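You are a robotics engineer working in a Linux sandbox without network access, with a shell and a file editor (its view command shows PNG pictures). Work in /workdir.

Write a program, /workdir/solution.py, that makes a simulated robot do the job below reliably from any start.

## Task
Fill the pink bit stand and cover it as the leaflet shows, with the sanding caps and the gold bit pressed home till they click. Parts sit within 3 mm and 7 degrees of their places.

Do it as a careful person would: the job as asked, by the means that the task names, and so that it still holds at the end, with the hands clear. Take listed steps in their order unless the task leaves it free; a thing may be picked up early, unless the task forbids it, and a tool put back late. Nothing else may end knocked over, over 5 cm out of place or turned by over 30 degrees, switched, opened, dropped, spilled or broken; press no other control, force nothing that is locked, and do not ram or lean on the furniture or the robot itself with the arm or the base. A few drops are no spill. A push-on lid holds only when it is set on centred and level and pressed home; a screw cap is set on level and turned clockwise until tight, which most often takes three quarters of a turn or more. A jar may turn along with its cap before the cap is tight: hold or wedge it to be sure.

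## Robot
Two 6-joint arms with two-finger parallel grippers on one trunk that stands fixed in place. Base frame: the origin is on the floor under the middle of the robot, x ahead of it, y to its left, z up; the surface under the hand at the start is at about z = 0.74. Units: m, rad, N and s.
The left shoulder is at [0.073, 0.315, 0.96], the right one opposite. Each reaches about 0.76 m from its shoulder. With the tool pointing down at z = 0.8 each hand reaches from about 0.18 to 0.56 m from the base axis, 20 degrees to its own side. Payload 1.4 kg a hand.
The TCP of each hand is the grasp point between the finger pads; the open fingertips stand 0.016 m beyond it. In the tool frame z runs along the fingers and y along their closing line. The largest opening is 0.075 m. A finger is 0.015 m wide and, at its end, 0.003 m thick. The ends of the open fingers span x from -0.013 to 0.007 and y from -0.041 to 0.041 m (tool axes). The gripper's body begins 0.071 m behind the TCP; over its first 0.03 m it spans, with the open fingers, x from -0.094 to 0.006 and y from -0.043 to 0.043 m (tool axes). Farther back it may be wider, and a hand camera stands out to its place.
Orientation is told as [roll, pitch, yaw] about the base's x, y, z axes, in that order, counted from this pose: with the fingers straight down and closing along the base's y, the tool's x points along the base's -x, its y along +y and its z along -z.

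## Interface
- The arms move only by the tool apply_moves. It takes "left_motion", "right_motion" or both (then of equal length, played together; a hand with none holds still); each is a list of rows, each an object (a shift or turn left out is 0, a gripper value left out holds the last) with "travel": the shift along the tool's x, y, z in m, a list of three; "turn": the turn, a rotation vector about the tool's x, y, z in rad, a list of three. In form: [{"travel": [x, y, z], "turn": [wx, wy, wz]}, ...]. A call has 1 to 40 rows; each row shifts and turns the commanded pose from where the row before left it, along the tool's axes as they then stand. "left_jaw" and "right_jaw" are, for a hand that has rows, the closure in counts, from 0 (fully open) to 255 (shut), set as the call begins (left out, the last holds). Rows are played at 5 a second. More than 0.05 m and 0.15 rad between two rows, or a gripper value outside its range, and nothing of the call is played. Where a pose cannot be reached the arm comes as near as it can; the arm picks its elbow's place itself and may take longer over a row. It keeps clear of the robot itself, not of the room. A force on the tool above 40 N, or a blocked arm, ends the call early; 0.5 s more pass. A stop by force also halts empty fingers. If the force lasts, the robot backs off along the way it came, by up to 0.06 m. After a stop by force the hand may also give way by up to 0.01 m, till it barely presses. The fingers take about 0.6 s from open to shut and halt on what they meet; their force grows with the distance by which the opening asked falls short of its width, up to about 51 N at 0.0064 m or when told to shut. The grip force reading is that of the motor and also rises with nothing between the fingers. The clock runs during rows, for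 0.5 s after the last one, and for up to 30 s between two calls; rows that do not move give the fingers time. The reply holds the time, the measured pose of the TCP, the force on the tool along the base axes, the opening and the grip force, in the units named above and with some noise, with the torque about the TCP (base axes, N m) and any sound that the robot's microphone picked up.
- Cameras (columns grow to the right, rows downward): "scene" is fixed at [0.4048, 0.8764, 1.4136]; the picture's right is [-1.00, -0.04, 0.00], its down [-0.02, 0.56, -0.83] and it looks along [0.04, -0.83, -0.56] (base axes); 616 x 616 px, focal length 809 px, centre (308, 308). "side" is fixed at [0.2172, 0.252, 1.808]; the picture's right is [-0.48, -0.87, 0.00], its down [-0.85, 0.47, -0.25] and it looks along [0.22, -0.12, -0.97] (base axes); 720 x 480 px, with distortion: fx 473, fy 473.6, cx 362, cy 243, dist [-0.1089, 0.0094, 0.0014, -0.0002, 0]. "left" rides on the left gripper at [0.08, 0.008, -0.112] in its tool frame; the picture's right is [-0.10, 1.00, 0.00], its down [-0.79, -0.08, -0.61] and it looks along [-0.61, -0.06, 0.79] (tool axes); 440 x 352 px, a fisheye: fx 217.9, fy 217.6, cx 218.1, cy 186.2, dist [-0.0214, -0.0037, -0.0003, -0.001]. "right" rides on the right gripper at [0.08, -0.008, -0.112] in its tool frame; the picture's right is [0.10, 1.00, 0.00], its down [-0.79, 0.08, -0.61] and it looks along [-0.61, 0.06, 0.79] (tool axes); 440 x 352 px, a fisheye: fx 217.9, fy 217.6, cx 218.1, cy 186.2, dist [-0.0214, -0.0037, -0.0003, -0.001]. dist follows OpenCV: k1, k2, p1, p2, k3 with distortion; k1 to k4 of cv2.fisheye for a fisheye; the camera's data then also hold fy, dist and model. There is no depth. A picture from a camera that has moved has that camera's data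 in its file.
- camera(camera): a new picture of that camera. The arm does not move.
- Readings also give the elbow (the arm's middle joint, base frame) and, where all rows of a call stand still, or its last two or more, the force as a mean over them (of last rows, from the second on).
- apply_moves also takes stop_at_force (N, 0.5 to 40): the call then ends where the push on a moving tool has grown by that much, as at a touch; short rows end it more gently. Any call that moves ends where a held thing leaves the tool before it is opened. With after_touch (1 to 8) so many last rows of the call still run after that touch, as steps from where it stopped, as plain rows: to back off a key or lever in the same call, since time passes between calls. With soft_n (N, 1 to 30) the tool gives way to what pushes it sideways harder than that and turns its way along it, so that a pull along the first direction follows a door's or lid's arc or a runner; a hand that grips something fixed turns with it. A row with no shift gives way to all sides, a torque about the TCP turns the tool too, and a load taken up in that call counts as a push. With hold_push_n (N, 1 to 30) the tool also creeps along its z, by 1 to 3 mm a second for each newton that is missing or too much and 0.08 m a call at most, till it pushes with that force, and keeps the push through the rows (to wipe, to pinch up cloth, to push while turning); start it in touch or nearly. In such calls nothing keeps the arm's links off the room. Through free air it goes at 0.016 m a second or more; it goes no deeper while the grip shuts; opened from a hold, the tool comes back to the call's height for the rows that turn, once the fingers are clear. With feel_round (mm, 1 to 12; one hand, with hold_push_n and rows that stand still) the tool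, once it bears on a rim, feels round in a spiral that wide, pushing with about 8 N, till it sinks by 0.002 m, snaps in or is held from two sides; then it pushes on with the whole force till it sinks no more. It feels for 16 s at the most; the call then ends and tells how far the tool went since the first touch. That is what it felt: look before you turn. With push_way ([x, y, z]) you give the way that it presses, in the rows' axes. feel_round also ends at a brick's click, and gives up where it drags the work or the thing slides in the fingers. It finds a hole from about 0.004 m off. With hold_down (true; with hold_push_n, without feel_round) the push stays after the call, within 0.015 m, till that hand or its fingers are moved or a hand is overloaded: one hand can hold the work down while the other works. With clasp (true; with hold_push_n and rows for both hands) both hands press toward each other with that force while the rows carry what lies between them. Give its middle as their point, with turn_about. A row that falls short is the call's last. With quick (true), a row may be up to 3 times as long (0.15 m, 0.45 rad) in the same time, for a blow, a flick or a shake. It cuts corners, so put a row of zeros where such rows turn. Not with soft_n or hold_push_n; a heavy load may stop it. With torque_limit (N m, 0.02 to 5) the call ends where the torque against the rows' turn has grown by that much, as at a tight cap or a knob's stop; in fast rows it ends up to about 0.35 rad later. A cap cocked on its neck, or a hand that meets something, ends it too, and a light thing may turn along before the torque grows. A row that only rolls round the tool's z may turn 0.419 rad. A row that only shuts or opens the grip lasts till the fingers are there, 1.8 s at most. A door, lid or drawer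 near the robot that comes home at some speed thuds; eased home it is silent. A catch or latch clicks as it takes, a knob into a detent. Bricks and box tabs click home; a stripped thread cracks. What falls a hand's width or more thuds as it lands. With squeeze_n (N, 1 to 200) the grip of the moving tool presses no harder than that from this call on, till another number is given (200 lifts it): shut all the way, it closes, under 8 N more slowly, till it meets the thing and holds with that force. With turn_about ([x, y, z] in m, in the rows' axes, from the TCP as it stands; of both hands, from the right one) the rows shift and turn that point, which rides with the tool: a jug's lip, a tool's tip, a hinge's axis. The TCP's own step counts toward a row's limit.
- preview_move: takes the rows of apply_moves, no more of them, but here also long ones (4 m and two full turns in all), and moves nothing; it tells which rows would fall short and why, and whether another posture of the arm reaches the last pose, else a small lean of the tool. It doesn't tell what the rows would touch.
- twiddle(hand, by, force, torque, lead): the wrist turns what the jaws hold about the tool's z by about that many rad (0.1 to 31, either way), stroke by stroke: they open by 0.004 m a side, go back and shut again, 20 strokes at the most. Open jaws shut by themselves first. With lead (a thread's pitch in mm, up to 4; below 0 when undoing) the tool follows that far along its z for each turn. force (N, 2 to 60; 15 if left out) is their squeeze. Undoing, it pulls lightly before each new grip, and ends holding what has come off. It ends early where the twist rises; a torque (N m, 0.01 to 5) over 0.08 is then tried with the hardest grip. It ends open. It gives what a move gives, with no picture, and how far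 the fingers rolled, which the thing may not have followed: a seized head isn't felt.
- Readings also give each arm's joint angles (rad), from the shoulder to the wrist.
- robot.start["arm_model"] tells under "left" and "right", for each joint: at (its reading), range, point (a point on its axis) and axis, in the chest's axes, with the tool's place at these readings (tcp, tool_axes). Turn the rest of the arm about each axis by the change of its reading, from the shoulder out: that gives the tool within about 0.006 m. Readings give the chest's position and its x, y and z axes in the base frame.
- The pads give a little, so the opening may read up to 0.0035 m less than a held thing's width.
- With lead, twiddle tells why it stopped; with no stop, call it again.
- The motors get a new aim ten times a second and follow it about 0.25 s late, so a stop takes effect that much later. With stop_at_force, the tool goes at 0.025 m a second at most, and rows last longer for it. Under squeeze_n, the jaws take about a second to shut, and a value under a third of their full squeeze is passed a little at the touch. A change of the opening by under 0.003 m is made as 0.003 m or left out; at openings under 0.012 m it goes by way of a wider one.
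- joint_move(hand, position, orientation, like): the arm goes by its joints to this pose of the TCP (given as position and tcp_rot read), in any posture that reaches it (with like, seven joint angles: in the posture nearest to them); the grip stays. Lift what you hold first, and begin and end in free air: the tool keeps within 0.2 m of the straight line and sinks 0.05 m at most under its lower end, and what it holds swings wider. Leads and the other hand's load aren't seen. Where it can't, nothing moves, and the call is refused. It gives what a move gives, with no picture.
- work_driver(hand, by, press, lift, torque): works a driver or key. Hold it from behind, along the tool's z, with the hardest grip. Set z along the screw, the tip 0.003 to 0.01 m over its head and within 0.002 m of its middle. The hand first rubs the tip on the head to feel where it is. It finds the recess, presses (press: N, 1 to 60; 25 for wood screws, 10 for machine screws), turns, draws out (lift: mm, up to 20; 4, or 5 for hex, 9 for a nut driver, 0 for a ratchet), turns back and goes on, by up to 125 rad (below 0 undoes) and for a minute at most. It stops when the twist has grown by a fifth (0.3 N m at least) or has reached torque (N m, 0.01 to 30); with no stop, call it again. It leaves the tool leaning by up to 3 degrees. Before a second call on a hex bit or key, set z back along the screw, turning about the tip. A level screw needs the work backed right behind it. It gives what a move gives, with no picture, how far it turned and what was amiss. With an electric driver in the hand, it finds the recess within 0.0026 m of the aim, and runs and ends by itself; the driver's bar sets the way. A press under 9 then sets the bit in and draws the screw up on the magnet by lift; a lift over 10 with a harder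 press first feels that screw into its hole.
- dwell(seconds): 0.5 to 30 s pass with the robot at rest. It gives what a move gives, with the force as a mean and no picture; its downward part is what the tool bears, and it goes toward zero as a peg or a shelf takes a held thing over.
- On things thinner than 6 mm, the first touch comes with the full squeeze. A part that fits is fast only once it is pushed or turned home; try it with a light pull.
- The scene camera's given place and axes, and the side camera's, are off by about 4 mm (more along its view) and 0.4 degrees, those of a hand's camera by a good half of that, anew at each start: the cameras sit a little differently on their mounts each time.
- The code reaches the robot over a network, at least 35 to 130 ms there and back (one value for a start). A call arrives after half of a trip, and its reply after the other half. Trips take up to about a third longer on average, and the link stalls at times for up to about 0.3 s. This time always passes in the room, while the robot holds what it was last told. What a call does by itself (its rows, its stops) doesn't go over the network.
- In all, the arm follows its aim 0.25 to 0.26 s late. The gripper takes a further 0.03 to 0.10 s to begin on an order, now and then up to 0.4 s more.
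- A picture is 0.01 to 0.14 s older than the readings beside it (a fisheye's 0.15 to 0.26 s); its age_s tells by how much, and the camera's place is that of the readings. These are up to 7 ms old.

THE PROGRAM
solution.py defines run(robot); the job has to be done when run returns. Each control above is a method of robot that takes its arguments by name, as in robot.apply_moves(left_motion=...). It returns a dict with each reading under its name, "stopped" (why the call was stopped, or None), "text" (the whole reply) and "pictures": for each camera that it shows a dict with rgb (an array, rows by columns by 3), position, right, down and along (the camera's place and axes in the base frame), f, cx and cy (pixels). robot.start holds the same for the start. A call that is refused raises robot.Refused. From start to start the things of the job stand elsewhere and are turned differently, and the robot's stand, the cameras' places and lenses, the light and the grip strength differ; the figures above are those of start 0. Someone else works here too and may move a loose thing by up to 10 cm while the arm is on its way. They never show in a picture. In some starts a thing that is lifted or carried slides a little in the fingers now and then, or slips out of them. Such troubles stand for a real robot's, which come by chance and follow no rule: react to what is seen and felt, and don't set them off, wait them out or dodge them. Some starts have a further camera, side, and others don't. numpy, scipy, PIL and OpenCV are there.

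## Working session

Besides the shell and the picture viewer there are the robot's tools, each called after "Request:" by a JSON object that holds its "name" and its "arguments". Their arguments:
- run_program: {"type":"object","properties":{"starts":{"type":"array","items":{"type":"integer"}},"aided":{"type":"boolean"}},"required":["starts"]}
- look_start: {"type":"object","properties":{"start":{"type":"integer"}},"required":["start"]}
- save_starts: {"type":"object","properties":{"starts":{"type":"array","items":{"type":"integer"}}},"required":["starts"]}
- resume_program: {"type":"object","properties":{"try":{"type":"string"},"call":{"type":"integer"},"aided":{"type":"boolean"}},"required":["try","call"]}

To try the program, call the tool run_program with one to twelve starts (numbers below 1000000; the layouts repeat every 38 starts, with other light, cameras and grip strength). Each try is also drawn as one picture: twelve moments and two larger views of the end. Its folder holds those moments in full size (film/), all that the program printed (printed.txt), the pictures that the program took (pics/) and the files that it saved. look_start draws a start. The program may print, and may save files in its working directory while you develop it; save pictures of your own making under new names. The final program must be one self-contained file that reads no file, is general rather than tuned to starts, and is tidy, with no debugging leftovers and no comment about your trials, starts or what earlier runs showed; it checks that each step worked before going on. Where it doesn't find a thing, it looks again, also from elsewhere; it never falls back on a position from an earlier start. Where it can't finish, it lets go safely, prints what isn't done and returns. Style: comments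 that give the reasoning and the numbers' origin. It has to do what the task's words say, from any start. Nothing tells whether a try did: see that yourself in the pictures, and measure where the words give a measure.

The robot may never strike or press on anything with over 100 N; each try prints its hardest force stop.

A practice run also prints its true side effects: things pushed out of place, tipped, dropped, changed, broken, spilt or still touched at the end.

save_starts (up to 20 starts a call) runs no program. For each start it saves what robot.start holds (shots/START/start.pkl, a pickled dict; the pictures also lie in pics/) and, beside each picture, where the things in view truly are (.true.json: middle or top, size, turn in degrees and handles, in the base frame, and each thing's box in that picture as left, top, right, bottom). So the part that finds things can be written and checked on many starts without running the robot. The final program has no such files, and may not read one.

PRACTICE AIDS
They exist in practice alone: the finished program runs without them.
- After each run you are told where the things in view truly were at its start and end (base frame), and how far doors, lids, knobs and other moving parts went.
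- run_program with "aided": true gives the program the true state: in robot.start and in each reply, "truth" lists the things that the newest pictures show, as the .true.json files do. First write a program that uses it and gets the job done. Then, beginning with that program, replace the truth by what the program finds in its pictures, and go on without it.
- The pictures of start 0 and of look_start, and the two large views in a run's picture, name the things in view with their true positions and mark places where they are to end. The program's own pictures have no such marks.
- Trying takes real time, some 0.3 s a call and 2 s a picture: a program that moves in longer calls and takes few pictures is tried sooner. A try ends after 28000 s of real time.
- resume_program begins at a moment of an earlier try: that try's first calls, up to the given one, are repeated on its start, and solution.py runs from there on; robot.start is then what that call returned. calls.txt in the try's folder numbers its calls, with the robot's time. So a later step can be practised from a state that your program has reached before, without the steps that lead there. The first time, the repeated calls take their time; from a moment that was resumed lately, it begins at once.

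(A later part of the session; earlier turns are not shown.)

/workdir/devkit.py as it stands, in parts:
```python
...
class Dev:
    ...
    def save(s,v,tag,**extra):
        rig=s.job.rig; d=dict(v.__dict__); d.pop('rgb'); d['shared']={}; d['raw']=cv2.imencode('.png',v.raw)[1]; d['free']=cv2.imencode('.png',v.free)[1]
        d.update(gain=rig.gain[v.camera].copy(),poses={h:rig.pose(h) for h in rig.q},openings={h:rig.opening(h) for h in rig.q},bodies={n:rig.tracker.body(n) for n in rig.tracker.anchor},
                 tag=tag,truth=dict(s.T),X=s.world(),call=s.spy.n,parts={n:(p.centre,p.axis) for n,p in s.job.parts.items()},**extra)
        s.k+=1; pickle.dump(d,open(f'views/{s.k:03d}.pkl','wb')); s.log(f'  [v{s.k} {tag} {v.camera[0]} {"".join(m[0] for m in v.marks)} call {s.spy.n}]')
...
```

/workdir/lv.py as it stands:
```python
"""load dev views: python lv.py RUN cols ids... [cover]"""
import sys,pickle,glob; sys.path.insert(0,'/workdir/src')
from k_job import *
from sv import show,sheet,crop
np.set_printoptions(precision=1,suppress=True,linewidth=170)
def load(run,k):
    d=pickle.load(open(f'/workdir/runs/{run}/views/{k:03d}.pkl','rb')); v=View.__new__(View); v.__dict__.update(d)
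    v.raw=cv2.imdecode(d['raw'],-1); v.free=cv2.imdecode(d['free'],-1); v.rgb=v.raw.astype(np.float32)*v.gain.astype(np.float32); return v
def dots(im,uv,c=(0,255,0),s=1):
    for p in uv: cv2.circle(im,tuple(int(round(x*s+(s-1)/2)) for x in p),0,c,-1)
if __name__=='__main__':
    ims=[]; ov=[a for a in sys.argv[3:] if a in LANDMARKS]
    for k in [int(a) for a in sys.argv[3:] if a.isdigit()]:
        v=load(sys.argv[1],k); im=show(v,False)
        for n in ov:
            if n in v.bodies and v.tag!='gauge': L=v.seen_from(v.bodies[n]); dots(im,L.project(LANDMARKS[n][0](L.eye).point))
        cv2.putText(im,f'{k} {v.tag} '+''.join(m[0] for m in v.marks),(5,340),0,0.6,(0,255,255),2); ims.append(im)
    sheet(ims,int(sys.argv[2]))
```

```bash
cd /workdir; cat brief.sh; grep -n "===== gold" runs/046_start24/log.txt; awk '/===== gold 1/{f=1} f' runs/046_start24/log.txt | grep -v "^view\|  aim" | cut -c1-220 | head -150
```

```text
#!/bin/bash
# brief.sh RUN : one line per attempt
awk '/^=====/{if(l)print l; l=$0; sub(/===== /,"",l); next} /^take/{l=l" | take "$2" "($3~/left|right/?substr($3,1,1)" r"$5" s"$7:substr($4,1,1)" r"$6" s"$8)} /^lay/{l=l" lay"} /^pin/{l=l" pin"$2} /^draw/{n++; d=$7} /^  gauge|^!!!!!|^lay/{if(n)l=l" draw"n":"d; n=0} /^poke/{l=l" p"} /^again/{l=l" AGAIN"} /^seat/{l=l" seat"} /snap|click/{l=l" CLICK"} /left the tool/{if($0~/<</)l=l" SLIP"} /^!!!!!/{s=$0; sub(/!!!!! SETBACK (the )?/,"",s); l=l" !"substr(s,1,44)} END{print l}' /workdir/runs/$1/log.txt
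612:===== gold 1 t 1877.9
664:===== gold 2 t 2024.5
742:===== gold 3 t 2186.7
757:===== gold 4 t 2229.1
773:===== gold 5 t 2273.3
780:===== gold 6 t 2290.4
810:===== gold 7 t 2408.7
837:===== gold 8 t 2510.7
844:===== gold 9 t 2530.0
===== gold 1 t 1877.9
  [v249 look l t call 1191]
  [v250 look l t call 1193]
  [v251 look l ts call 1195]
  fit gold m0.71 [475, 241, 778] [0.0, 0.0, 1.0] 
options [(np.float64(0.02), 'gold', True)]
take gold left risk 0.02 slant 35 w 6.6 open 23 z [0.47, 0.33, -0.82] foot [19.3  0.  35.3] h [28.5]
  [v252 look l t call 1197]
recheck 0.58 1.0 [-0. -0.  0.] ['tray']
miss [ 0.2 -1.   0.1] push 2.1
  [v253 down l  call 1205]
  shut 6 5.9 6.7 [1.2, -0.2, 1.1] t 1913.2
  shut 200 5.9 6.3 [0.7, -0.3, 0.4] t 1914.8
width 5.9 planned 6.6
  [v254 gauge r  call 1213]
  gauge gold 0.89 foot shift [ 0.4 -0.   0.8] swing 1
  [v255 look r  call 1215]
  [v256 look r c call 1217]
  [v257 look r  call 1219]
collet 3 0.2 [ 2.8  0.6 -0.2]
goal risk 0.0 slant 36
  [v258 look l cs call 1222]
collet 1 0.37 [0.4 0.2 0.1]
  [v259 look l cs call 1224]
collet 1 0.27 [ 0.3 -0.2  0.1]
poke [0.2 0.1] [0.  0.4] [ 3.2 -0.2] depth 7.7 lag 3.3 push 1.7 
  press [ 1.1 -0.3 -1.3] 3.8 0
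  press [ 2.4 -1.1 -1.8] 5.6 0
  press [ 3.  -1.5 -2.8] 5.7 0
  press [ 3.2 -1.8 -3.3] 5.9 0
  press [ 1.9 -1.  -3.5] 5.4 0
  press [ 1.2 -0.5 -4.6] 5.8 0
  press [ 0.8 -0.4 -6.1] 6.2 0
  press [ 1.3 -0.1 -7.2] 5.3 0
  press [ 1.9 -0.8 -7.6] 8.0 0
  press [ 2.4 -1.  -8.3] 7.8 0
  press [  0.4  -0.5 -11.1] 6.8 0
  press [  0.6  -0.1 -12.1] 7.6 0
  press [ -0.7   0.8 -15.2] 7.4 0
  press [ -0.6   0.3 -18. ] 7.8 0
again
  [v260 gauge r  call 1250]
  gauge gold 0.32 foot shift [-0.1  0.  -0.1] swing 1
  [v261 gauge r  call 1254]
  gauge gold 0.33 foot shift [-0.1  0.  -0.1] swing 1
  [v262 gauge r  call 1258]
  gauge gold 0.4 foot shift [-3.5  0.  -4.2] swing 0
!!!!! SETBACK how the gold is held is not to be seen
lay gold left risk 0.13 slant 36 w 6.9 open 13 z [0.25, -0.43, -0.87] foot [19.7 -0.  36.2] h [6.7]
  [v263 look l t call 1260]
  shut 6 0.1 10.5 [0.0, 1.5, -1.7] t 2022.9
  shut 200 0.1 10.7 [0.7, 0.8, -1.9] t 2024.5
===== gold 2 t 2024.5
  [v264 look l  call 1270]
  [v265 look l t call 1272]
  [v266 look l t call 1274]
  fit gold m0.80 [305, 461, 743] [-0.49, 0.87, 0.0] 
options [(np.float64(0.11), 'gold', True)]
take gold left risk 0.11 slant 53 w 6.6 open 27 z [0.29, -0.52, -0.8] foot [22.4  0.  31. ] h [0.2]
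  [v267 look l t call 1276]
recheck 0.65 1.0 [-0.4 -0.   0. ] ['tray']
miss [-0.6  1.1 -0.8] push 3.5
  [v268 down l  call 1281]
  shut 6 6.1 7.8 [-1.2, -0.8, 1.9] t 2056.2
  shut 200 5.3 49.5 [-1.1, -1.4, 2.1] t 2057.8
width 5.3 planned 6.6
  [v269 gauge r  call 1289]
  gauge gold 0.84 foot shift [-2.   0.   2.8] swing -1
  [v270 look r c call 1291]
  [v271 look r  call 1293]
  [v272 look r  call 1295]
collet 3 0.19 [ 3.   4.4 -1. ]
goal risk 0.0 slant 53
  [v273 look l  call 1298]
collet 1 0.25 [1.7 2.1 0.4]
  [v274 look l c call 1300]
collet 1 0.26 [-0.1 -3.5  0.9]
poke [1.1 0. ] [0.9 0.4] [ 5.5 -0.2] depth -0.1 lag 5.8 push 2.5 
  [v275 look l c call 1308]
collet 1 0.31 [-1.1 -1.6 -0.3]
poke [ 1.6 -0.2] [ 1.9 -0. ] [ 6.2 -1. ] depth -0.2 lag 5.9 push 3.8 
  [v276 look l c call 1316]
collet 1 0.33 [ 0.2 -0.1  0.1]
poke [ 0.6 -0.5] [1.4 0.1] [5.4 0.5] depth 0.4 lag 5.3 push 3.7 
  [v277 look l c call 1324]
collet 1 0.28 [0. 0. 0.]
poke [ 0.1 -0.2] [ 0.4 -0.2] [ 3.7 -0.4] depth 0.0 lag 5.6 push 3.3 
  [v278 look l c call 1332]
collet 1 0.25 [ 0.1  0.4 -0. ]
poke [ 1.1 -1. ] [ 0.9 -0.8] [ 1.8 -1.1] depth 9.6 lag 1.4 push 0.9 
  press [ 0.4  0.2 -2.8] 1.7 0
  press [ 0.3 -0.1 -3.9] 1.7 0
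  press [ 1.2  0.7 -5.6] 0.6 0
  press [ 1.4 -0.8 -6.8] 1.5 0
  press [ 1.1 -1.2 -7.9] 0.8 0
  press [ 1.6 -0.4 -8.6] 1.6 0
  press [ 1.3 -1.  -9.5] 1.6 0
  press [  1.5  -0.7 -10.2] 1.4 0
  press [  1.2  -0.9 -10.8] 0.7 0
  press [  1.3  -0.8 -11.6] 2.0 0
  press [  1.4  -0.2 -11.8] 2.6 0
  press [  1.1  -1.  -11.9] 3.9 0
  press [  1.8  -0.2 -12.3] 4.4 0
  press [  1.9  -0.7 -12.6] 3.3 0
  press [  1.6  -0.5 -12.7] 4.9 0
  press [  1.9  -1.2 -12.5] 5.9 0
  press [  1.5  -2.1 -12.9] 6.6 0
  press [  1.8   0.5 -13.1] 6.5 0
  press [  1.1  -0.5 -13.3] 7.2 0
  press [  1.6  -0.6 -13.2] 7.1 0
  press [  1.6  -0.7 -13.6] 6.8 0
  press [  1.6  -0.4 -13.8] 7.7 0
  press [  1.4  -0.7 -14.5] 7.7 0
  press [  1.1  -0.6 -14.6] 7.5 0
  press [  1.1  -0.5 -15.1] 8.1 0
  press [  1.5  -1.2 -15.7] 9.6 0
  press [  2.    0.6 -15.6] 9.8 0
  press [  1.6  -0.5 -15.8] 11.8 0
  press [  1.4  -1.5 -15.9] 12.1 0
  press [  1.5  -0.7 -16.1] 10.5 0
   << 1371 ['heard: thud'] None
  [v279 look l  call 1374]
  [v280 look l c call 1376]
seat gold -0.11 0.02 2.66 [ 4.6 -1.1  3.3] 2
  [v281 look l c call 1378]
  [v282 look l cs call 1380]
  [v283 look l  call 1382]
  [v284 look l  call 1384]
seat gold -0.19 0.02 4.92 [ 0.9 -3.2 -0.6] 1
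!!!!! SETBACK the gold is not in its place
===== gold 3 t 2186.7
  [v285 look l  call 1386]
  [v286 look l ts call 1388]
  [v287 look l  call 1390]
  fit gold m0.38 [579, 22, 753] [0.93, 0.1, -0.36] 
options [(inf, 'gold', True), (np.float64(0.23), 'gold', False)]
take gold right risk 0.13 slant 131 w 2.4 open 16 z [0.31, 0.33, -0.89] foot [12.7  0.   3.5] h [11.7]
  [v288 look r  call 1393]
recheck 0.16 1.0 [-0.4  1.2  0. ] []
miss [-0.4 -0.9  0.1] push 1.5
  [v289 down r  call 1401]
  shut 6 0.1 38.4 [0.8, -0.2, 0.7] t 2224.6
  shut 200 0.1 39.1 [-0.5, 0.4, 0.5] t 2226.2
width 0.1 planned 2.4
!!!!! SETBACK the fingers did not close on the gold
===== gold 4 t 2229.1
  [v290 look l ts call 1408]
  [v291 look l t call 1410]
  [v292 look l t call 1412]
lost gold
```

```bash
cd /workdir; cat zoom.py | head -50; grep -n "HOLE_DEPTH =\|HOLE_DEPTH,.*=" src/*.py; for f in runs/04[3-6]_start*/log.txt; do echo -n "$f: "; awk '/===== gold/{f=1} f&&/^poke/{n++; d=$0; sub(/.*depth/,"depth",d)} f&&/  press/{p=$0; k++} END{print n, d, "|", k, p}' $f; done
```

```text
"""zoom.py RUN x,y,z half cols ids.. : crops round a true place"""
from lv import *
run=sys.argv[1]; p=np.array(eval(sys.argv[2]),float); half=float(sys.argv[3]); cols=int(sys.argv[4]); ims=[]
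for k in sys.argv[5:]:
    v=load(run,int(k)); P=carry(v.X,p) if v.X is not None else p
    im,f=crop(v,P,half,1300//cols)
    if 'tray' in v.bodies:
        for b in TRAY_BOXES: dots(im,f(box_balls(b.at(v.bodies['tray']),0.003)[:,:3]))
    cv2.putText(im,k,(3,15),0,0.5,(0,255,255),1); ims.append(im)
sheet(ims,cols)
src/c_marks.py:29:HOLE_DEPTH = 14 * MM                       # in both
runs/044_start10/log.txt: 1 depth 9.7 lag 1.3 push 5.0  | 3   press [ 0.4  0.2 -4.5] 6.4 1
runs/044_start12/log.txt:   |  
runs/044_start13/log.txt: 1 depth 9.6 lag 1.4 push 2.6  | 5   press [ 0.3 -0.2 -6.8] 8.0 1
runs/044_start14/log.txt: 2 depth 7.5 lag 3.5 push 3.1  | 41   press [ -9.3   5.5 -18.3] 2.1 1
runs/044_start16/log.txt: 1 depth 9.1 lag 1.9 push 1.4  | 4   press [-0.2 -0.4 -6. ] 7.7 1
runs/044_start17/log.txt: 1 depth 7.6 lag 3.4 push 3.2  | 8   press [ 1.6 -0.1 -7.8] 7.4 1
runs/044_start2/log.txt: 1 depth 8.9 lag 2.1 push 5.6  | 3   press [ 0.2  0.2 -4.4] 5.9 1
runs/044_start23/log.txt: 1 depth 7.1 lag 3.9 push 1.9  | 8   press [ 1.7  0.5 -8.6] 7.2 1
runs/044_start28/log.txt: 1 depth 8.5 lag 2.5 push 6.2  | 4   press [ 0.1  0.4 -6.3] 12.6 1
runs/044_start3/log.txt: 1 depth 8.6 lag 2.4 push 4.3  | 8   press [ 1.5  0.2 -7.7] 12.0 1
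runs/044_start35/log.txt: 1 depth 8.5 lag 2.5 push 3.9  | 4   press [ 0.5  0.  -6.9] 5.7 1
runs/044_start5/log.txt: 2 depth 8.1 lag 2.9 push 3.3  | 4   press [ 0.  -0.1 -6.3] 5.4 1
runs/045_start12/log.txt:   |  
runs/045_start18/log.txt: 1 depth 9.3 lag 1.7 push 3.5  | 4   press [ 0.8 -0.7 -5.7] 8.5 1
runs/045_start19/log.txt: 1 depth 8.0 lag 3.0 push 4.0  | 3   press [-0.   0.1 -6. ] 6.9 1
runs/045_start20/log.txt: 1 depth 8.0 lag 3.0 push 3.8  | 6   press [ 1.5  1.  -7.5] 8.1 1
runs/045_start21/log.txt: 1 depth 7.4 lag 3.6 push 3.3  | 14   press [ 1.6 -0.8 -9.6] 10.3 1
runs/045_start22/log.txt: 1 depth 6.7 lag 4.3 push 3.1  | 6   press [ 1.  -0.6 -7.5] 7.5 1
runs/045_start23/log.txt: 1 depth 8.4 lag 2.6 push 2.8  | 7   press [ 2.4  1.  -7.2] 7.0 1
runs/045_start24/log.txt:   |  
runs/045_start25/log.txt: 1 depth 8.8 lag 2.2 push 3.4  | 3   press [-0.3 -0.2 -4.8] 6.6 1
runs/045_start3/log.txt:   |  
runs/045_start4/log.txt: 1 depth 8.0 lag 3.0 push 4.3  | 4   press [ 0.7  0.3 -6.7] 8.0 1
runs/045_start6/log.txt: 2 depth 8.0 lag 3.0 push 4.0  | 31   press [  0.5   0.2 -12.1] 16.5 1
runs/046_start12/log.txt: 1 depth 9.6 lag 1.4 push 7.0  | 3   press [ 0.3  0.5 -4.7] 9.4 1
runs/046_start24/log.txt: 6 depth 9.6 lag 1.4 push 0.9  | 44   press [  1.5  -0.7 -16.1] 10.5 0
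runs/046_start25/log.txt:   |  
runs/046_start26/log.txt: 1 depth 9.2 lag 1.8 push 4.5  | 3   press [ 0.1 -0.  -5.5] 6.3 1
runs/046_start27/log.txt: 1 depth 9.7 lag 1.3 push 4.8  | 3   press [-0.6 -0.1 -4.6] 7.5 1
runs/046_start29/log.txt:   |  
runs/046_start3/log.txt: 1 depth 7.5 lag 3.5 push 5.2  | 4   press [ 0.2  0.3 -5.6] 7.5 1
runs/046_start30/log.txt: 1 depth 7.4 lag 3.6 push 3.3  | 7   press [ 1.7  0.5 -7.4] 6.7 1
runs/046_start31/log.txt: 1 depth 9.0 lag 2.0 push 5.3  | 6   press [ 2.3  0.8 -6.6] 11.3 1
runs/046_start32/log.txt:   |  
runs/046_start33/log.txt: 1 depth 7.1 lag 3.9 push 2.8  | 11   press [ 2.5  1.2 -8.9] 9.1 1
runs/046_start34/log.txt: 1 depth 10.2 lag 0.8 push 5.8  | 3   press [-0.2 -0.4 -4.6] 6.5 1
```

```bash
cd /workdir; cat lv.py; awk '/===== gold/{f=1} f' runs/044_start14/log.txt | cut -c1-200 | head -90; awk '/===== gold/{f=1} f' runs/045_start6/log.txt | cut -c1-200 | head -90
```

```text
"""load dev views: python lv.py RUN cols ids... [cover]"""
import sys,pickle,glob; sys.path.insert(0,'/workdir/src')
from k_job import *
from sv import show,sheet,crop
np.set_printoptions(precision=1,suppress=True,linewidth=170)
def load(run,k):
    d=pickle.load(open(f'/workdir/runs/{run}/views/{k:03d}.pkl','rb')); v=View.__new__(View); v.__dict__.update(d)
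    v.raw=cv2.imdecode(d['raw'],-1); v.free=cv2.imdecode(d['free'],-1); v.rgb=v.raw.astype(np.float32)*v.gain.astype(np.float32); return v
def dots(im,uv,c=(0,255,0),s=1):
    for p in uv: cv2.circle(im,tuple(int(round(x*s+(s-1)/2)) for x in p),0,c,-1)
if __name__=='__main__':
    ims=[]; ov=[a for a in sys.argv[3:] if a in LANDMARKS]
    for k in [int(a) for a in sys.argv[3:] if a.isdigit()]:
        v=load(sys.argv[1],k); im=show(v,False)
        for n in ov:
            if n in v.bodies and v.tag!='gauge': L=v.seen_from(v.bodies[n]); dots(im,L.project(LANDMARKS[n][0](L.eye).point))
        cv2.putText(im,f'{k} {v.tag} '+''.join(m[0] for m in v.marks),(5,340),0,0.6,(0,255,255),2); ims.append(im)
    sheet(ims,int(sys.argv[2]))
===== gold 1 t 2901.0
  [v378 look l t call 1640]
  [v379 look l t call 1642]
  [v380 look l t call 1644]
  fit gold m0.67 [527, 163, 778] [0.0, 0.0, 1.0] 
options [(np.float64(0.03), 'gold', True)]
take gold left risk 0.03 slant 45 w 6.6 open 31 z [0.56, -0.42, -0.71] foot [23.7  0.  31.3] h [28.5]
  [v381 look l t call 1646]
recheck 0.67 1.0 [0.4 0.4 0. ] ['tray']
miss [ 0.5 -0.7  0.3] push 1.3
  [v382 down l  call 1654]
width 5.1 planned 6.6
  [v383 gauge r  call 1661]
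  gauge gold 0.17 foot shift [-4.9 -0.  15.7] swing -17
  [v384 gauge r  call 1665]
  gauge gold 0.22 foot shift [-14.4   0.    4.2] swing -38
  [v385 gauge r  call 1669]
  gauge gold 0.31 foot shift [-9.4  0.   7.5] swing -24
!!!!! SETBACK how the gold is held is not to be seen
lay gold left risk 0.12 slant 45 w 6.6 open 13 z [0.17, -0.3, -0.94] foot [23.7  0.  31.3] h [5.5]
  [v386 look l  call 1671]
===== gold 2 t 2987.7
  [v387 look l  call 1682]
  [v388 look l  call 1684]
  [v389 look l  call 1686]
  fit gold m0.65 [349, 453, 743] [-0.61, 0.8, -0.02] 
options [(np.float64(0.1), 'gold', True)]
take gold left risk 0.10 slant 54 w 6.6 open 29 z [0.36, -0.48, -0.8] foot [21.2  0.  29.3] h [0.1]
  [v390 look l  call 1688]
recheck 0.67 1.0 [-0.   0.4  0. ] []
miss [-0.4  0.1 -1.7] push 8.5
  [v391 down l  call 1694]
width 5.3 planned 6.6
  [v392 gauge r  call 1701]
  gauge gold 0.84 foot shift [-0.8 -0.   4.6] swing -2
  [v393 look r  call 1703]
  [v394 look r c call 1705]
  [v395 look r c call 1707]
collet 3 0.3 [ 2.  -1.4  0.8]
goal risk 0.0 slant 52
  [v396 look l c call 1710]
collet 1 0.14 [-0.7  0.  -0.3]
  [v397 look l c call 1712]
collet 1 0.17 [-1.4 -1.2 -0.3]
poke [ 1.1 -0.2] [1.3 0.2] [ 4.2 -0.2] depth 6.3 lag 4.7 push 1.5 
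  [v398 look l c call 1720]
collet 1 0.22 [2.1 1.2 0.9]
poke [ 0.6 -0.5] [ 0.3 -0.2] [2.8 0.4] depth 7.5 lag 3.5 push 3.1 
  press [ 0.5 -0.1 -0.3] 3.1 0
  press [ 0.1 -1.5 -1.9] 3.0 0
  press [ 0.8 -0.7 -2.8] 5.8 0
  press [ 1.7 -0.4 -3.1] 5.2 0
  press [ 1.7 -1.  -3.5] 5.8 0
  press [ 2.2 -0.8 -4.1] 5.2 0
  press [ 2.2 -1.1 -4.2] 5.3 0
  press [ 1.3 -0.8 -4.4] 5.2 0
  press [ 1.3 -1.1 -4.6] 4.6 0
  press [ 1.5 -0.9 -4.7] 5.9 0
  press [ 2.  -1.4 -5.1] 6.5 0
  press [ 1.3 -1.3 -5.2] 6.1 0
  press [ 1.5 -1.  -5.5] 7.3 0
  press [ 1.2 -1.1 -5.6] 7.8 0
  press [ 2.  -0.7 -5.9] 8.1 0
  press [ 1.6 -0.3 -6.2] 8.1 0
  press [ 1.9 -0.7 -6.1] 8.9 0
  press [ 0.5 -1.4 -6.5] 8.6 0
  press [ 0.8 -0.9 -7.1] 10.1 0
  press [ 0.9 -0.8 -7.4] 10.4 0
  press [ 1.8 -0.3 -7.7] 10.6 0
  press [ 1.2 -1.3 -8.3] 10.7 0
  press [ 1.5 -0.9 -8.6] 10.3 0
  press [ 1.2 -1.  -8.8] 11.9 0
  press [ 1.1 -0.7 -8.8] 10.6 0
  press [ 1.3 -0.6 -9.1] 11.9 0
  press [ 1.6 -0.4 -9.4] 12.5 0
  press [ 1.2 -1.2 -9.7] 12.8 0
  press [ 1.  -1.4 -9.7] 12.4 0
  press [  1.4  -0.6 -10. ] 12.7 0
  [v399 look l  call 1760]
  [v400 look l c call 1762]
seat gold 0.46 0.42 1.81 [ 2.7 -2.   4.6] 5
  [v401 look l cs call 1764]
  press [ 0.8 -0.5 -1.7] -0.7 0
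  press [ 1.3 -1.2 -1.9] 2.5 0
  press [ 1.  -0.3 -3.7] 2.5 0
  press [ 1.3 -0.8 -3.9] 3.1 0
  press [ 1.5 -0.8 -4.2] 4.2 0
  press [ 2.  -1.4 -4.3] 4.4 0
  press [ 1.7 -1.1 -4.6] 5.1 0
  press [ 1.6 -1.3 -4.9] 6.2 0
===== gold 1 t 2087.0
  [v287 look l ts call 1097]
  [v288 look l t call 1099]
  [v289 look l t call 1101]
  fit gold m0.71 [488, 124, 778] [0.0, 0.0, 1.0] 
options [(np.float64(0.35), 'gold', True), (np.float64(0.45), 'gold', False)]
take gold left risk 0.35 slant -23 w 6.6 open 29 z [-0.23, -0.32, -0.92] foot [-11.2   0.   35.7] h [26.6]
pin 0.12 [-30.7  40.7 -11. ] [ 0.6  0.2 -0.8]
  [v290 look r ts call 1104]
  press [-0.6  0.7 -2.6] 1.3 0
  press [ 1.4  0.3 -4.1] 4.2 0
  press [ 2.   0.2 -4.4] 5.3 0
  press [ 3.   1.4 -5.3] 6.6 0
  press [ 2.8  0.9 -6.1] 9.8 0
  press [ 3.9  2.  -6.5] 9.9 0
  press [ 5.   2.1 -6.8] 9.9 0
  press [ 2.2  3.2 -7.3] 8.2 0
  press [ 1.9  2.7 -8.1] 9.9 0
  press [ 1.5  2.7 -9. ] 10.7 0
  press [ 1.5  2.1 -9.7] 14.4 0
  press [  2.    1.7 -10.7] 16.8 0
  [v291 look l ts call 1125]
recheck 0.38 1.0 [ 0.8 -0.   0. ] ['tray', 'stand']
miss [-0.4  0.  -0.5] push 1.5
  [v292 down l  call 1133]
width 5.0 planned 6.6
  [v293 look l  call 1135]
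   tray share 0.59 21.28
draw t 2157 ahead -0.0 drawn 0.0 F [-2.4, 0.0, 0.9] pin 16.2 op 5.0 tilt 0.83 true None None ref [0.451, -0.123, 0.765]
  [v294 look l  call 1137]
   tray share 0.65 22.09
draw t 2165 ahead 0.1 drawn 0.4 F [-4.0, -0.4, -0.6] pin 18.0 op 5.0 tilt 1.1 true None None ref [0.451, -0.123, 0.765]
  [v295 look l  call 1139]
   tray share 0.64 21.22
draw t 2173 ahead 0.4 drawn 2.7 F [-0.5, -0.3, -1.2] pin 15.8 op 5.0 tilt 1.23 true None None ref [0.451, -0.123, 0.765]
  [v296 look l  call 1141]
   tray share 0.63 24.64
draw t 2182 ahead 0.4 drawn 4.9 F [-0.5, -0.3, -1.7] pin 16.5 op 5.0 tilt 1.37 true None None ref [0.451, -0.123, 0.765]
  [v297 look l  call 1143]
   tray share 0.65 22.32
draw t 2190 ahead 0.2 drawn 8.6 F [-1.0, -0.1, -1.2] pin 15.3 op 5.0 tilt 1.23 true None None ref [0.451, -0.123, 0.765]
  [v298 look l  call 1145]
   tray share 0.66 22.24
draw t 2199 ahead -0.1 drawn 11.9 F [-4.7, 0.4, 0.2] pin 17.4 op 5.0 tilt 1.12 true None None ref [0.451, -0.123, 0.765]
  [v299 look l  call 1147]
   tray share 0.65 23.75
draw t 2207 ahead 0.4 drawn 12.7 F [3.4, 0.3, -1.0] pin 15.7 op 5.0 tilt 0.98 true None None ref [0.451, -0.123, 0.765]
  [v300 look l  call 1149]
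   tray share 0.66 23.67
draw t 2216 ahead 0.8 drawn 15.4 F [3.6, 0.1, -0.8] pin 16.4 op 5.0 tilt 0.77 true None None ref [0.451, -0.123, 0.765]
  [v301 look l  call 1151]
   tray share 0.62 23.82
draw t 2224 ahead 0.7 drawn 16.7 F [2.3, 0.1, -1.0] pin 16.3 op 5.0 tilt 0.7 true None None ref [0.451, -0.123, 0.765]
  [v302 look l  call 1153]
   tray share 0.64 25.16
draw t 2232 ahead 0.7 drawn 20.1 F [2.3, -1.0, 0.1] pin 15.1 op 5.0 tilt 0.7 true None None ref [0.451, -0.123, 0.765]
  [v303 gauge r  call 1162]
  gauge gold 0.94 foot shift [-2.7  0.   1. ] swing -1
  [v304 look r  call 1164]
  [v305 look r  call 1166]
  [v306 look r c call 1168]
collet 3 0.36 [0.  2.8 0.6]
goal risk 0.01 slant -24
  [v307 look l cs call 1171]
collet 1 0.07 [ 1.2  0.2 -0. ]
  [v308 look r cst call 1173]
  [v309 look r tcs call 1175]
  [v310 look l cs call 1178]
collet 1 -0.06 [-2.  -2.6  0.1]
poke [ 0.8 -0.2] [ 0.7 -0.1] [-3. -1.] depth 1.6 lag 4.1 push 6.2 
  [v311 look l cs call 1185]
collet 1 -0.04 [ 0.8 -3.4  0. ]
poke [ 1.3 -0.5] [1.9 0.5] [0.2 1.6] depth 8.0 lag 3.0 push 4.0 
  press [ 0.1  0.7 -1.5] 5.0 0
  press [ 0.6  1.6 -2.8] 5.6 0
  press [ 1.1  2.  -3.2] 6.4 0
  press [ 0.8  1.2 -3.6] 8.7 0
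  press [ 0.8  0.7 -4.4] 7.8 0
  press [ 0.4  0.2 -4.3] 8.6 0
  press [ 0.8  0.8 -4.7] 10.5 0
  press [ 1.1  1.1 -5.3] 11.6 0
  press [ 1.3  1.  -5.7] 13.0 0
  press [ 1.6  1.3 -5.4] 11.7 0
  press [ 1.4  1.  -5.8] 14.8 0
  press [ 1.5  0.8 -6.1] 14.8 0
  press [ 2.2  1.5 -6.4] 17.1 0
  press [ 2.2  2.1 -6.5] 16.9 0
  press [ 2.   1.  -6.9] 17.9 0
  press [ 2.2  1.2 -7.2] 18.8 0
  press [ 2.3  1.2 -7.4] 19.3 0
```

```bash
cd /workdir; OMP_NUM_THREADS=1 python lv.py 046_start24 3 269 273 274 275 277 278
```

```text
(no output)
```

View /workdir/view/a.png

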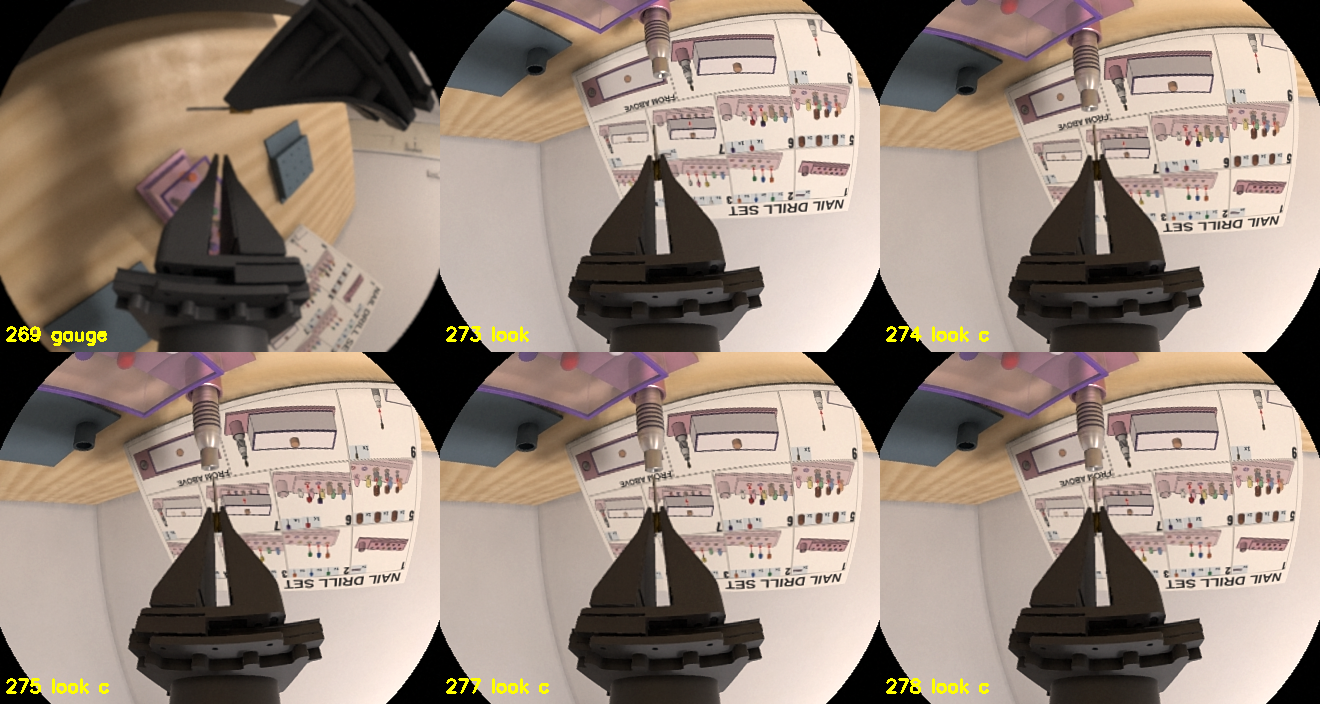

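```bash
cd /workdir; awk '/===== gold 4/{f=1} f' runs/046_start24/log.txt | grep -v "\[v" | cut -c1-200 | head -60; ls runs/046_start24 runs/046_start24/film; grep -h "^take gold" runs/04[3-6]*/log.txt | awk '{print $3,$5,$7}' | tr '\n' ';'
```

```text
===== gold 4 t 2229.1
lost gold
  fit gold m0.32 [449, 51, 763] [-0.98, 0.18, 0.03] 
  fit gold m0.32 [448, 39, 776] [0.0, 0.0, 1.0] 
options [(np.float64(2.06), 'gold', True), (np.float64(1.91), 'gold', False)]
!!!!! SETBACK no way to take the gold
===== gold 5 t 2273.3
  fit gold m0.31 [454, 38, 780] [0.0, 0.0, 1.0] 
options [(np.float64(1.91), 'gold', True), (np.float64(1.91), 'gold', False)]
!!!!! SETBACK no way to take the gold
===== gold 6 t 2290.4
lost gold
  fit gold m0.31 [442, 16, 763] [0.96, 0.25, -0.09] 
lost gold
  fit gold m0.38 [447, 41, 774] [-0.38, 0.16, 0.91] 
  fit gold m0.35 [453, 44, 763] [1.0, -0.07, -0.02] 
options [(np.float64(2.38), 'gold', True), (np.float64(2.02), 'gold', False)]
!!!!! SETBACK no way to take the gold
===== gold 7 t 2408.7
lost gold
  fit gold m0.32 [451, 39, 773] [-0.31, -0.31, 0.9] 
lost gold
  fit gold m0.30 [440, 44, 780] [0.0, 0.0, 1.0] 
  fit gold m0.35 [459, 56, 776] [-0.82, -0.19, 0.54] 
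options [(np.float64(2.1), 'gold', True), (np.float64(1.87), 'gold', False)]
!!!!! SETBACK no way to take the gold
===== gold 8 t 2510.7
  fit gold m0.35 [483, 49, 763] [1.0, -0.02, -0.0] 
options [(np.float64(2.15), 'gold', True), (np.float64(1.95), 'gold', False)]
!!!!! SETBACK no way to take the gold
===== gold 9 t 2530.0
lost gold
  fit gold m0.34 [454, 59, 780] [0.0, 0.0, 1.0] 
lost gold
  fit gold m0.30 [479, 53, 763] [0.31, 0.95, -0.0] 
lost gold
!!!!! SETBACK the gold is not to be found
runs/046_start24:
calls.txt
film
film.png
log.txt
pics
printed.txt
solution.py
views

runs/046_start24/film:
00_0s.png
01_66s.png
02_167s.png
03_269s.png
04_420s.png
05_651s.png
06_986s.png
07_1217s.png
08_1509s.png
09_1857s.png
10_2538s.png
11_2891s.png
left 0.02 30;left 0.01 15;left 0.03 45;left 0.10 54;left 0.01 15;left 0.01 -35;left 0.10 53;left 0.01 20;right 0.02 35;left 0.01 10;right 0.02 30;left 0.01 25;left 0.01 20;left 0.32 30;left 0.31 20;right 0.32 34;left 0.33 40;left 0.33 40;right 0.33 37;left 0.31 20;right 0.32 26;left 0.35 -23;left 0.01 10;left 0.02 35;left 0.11 53;right 0.13 131;left 0.02 30;left 0.01 10;right 0.01 21;right 0.10 51;right 0.10 52;right 0.10 52;right 0.10 56;right 0.08 47;right 0.09 48;right 0.11 53;right 0.11 53;right 0.02 31;right 0.03 41;right 0.02 34;right 0.01 21;right 0.08 47;right 0.09 48;right 0.11 54;right 0.10 52;right 0.11 53;right 0.09 61;right 0.10 54;right 0.11 53;right 0.02 36;left 0.01 10;
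```

```bash
cd /workdir; python -c "
from PIL import Image
im=Image.open('runs/046_start24/film/11_2891s.png'); print(im.size); im.resize((im.size[0]*2,im.size[1]*2)).save('view/a.png')"; cat runs/046_start24/printed.txt | tail -5
```

```text
(640, 400)
Setback: no way to take the gold
Setback: no way to take the gold
Setback: the gold is not to be found
Not done: gold
t 2891 cpu 155 calls 1670 views 413
```

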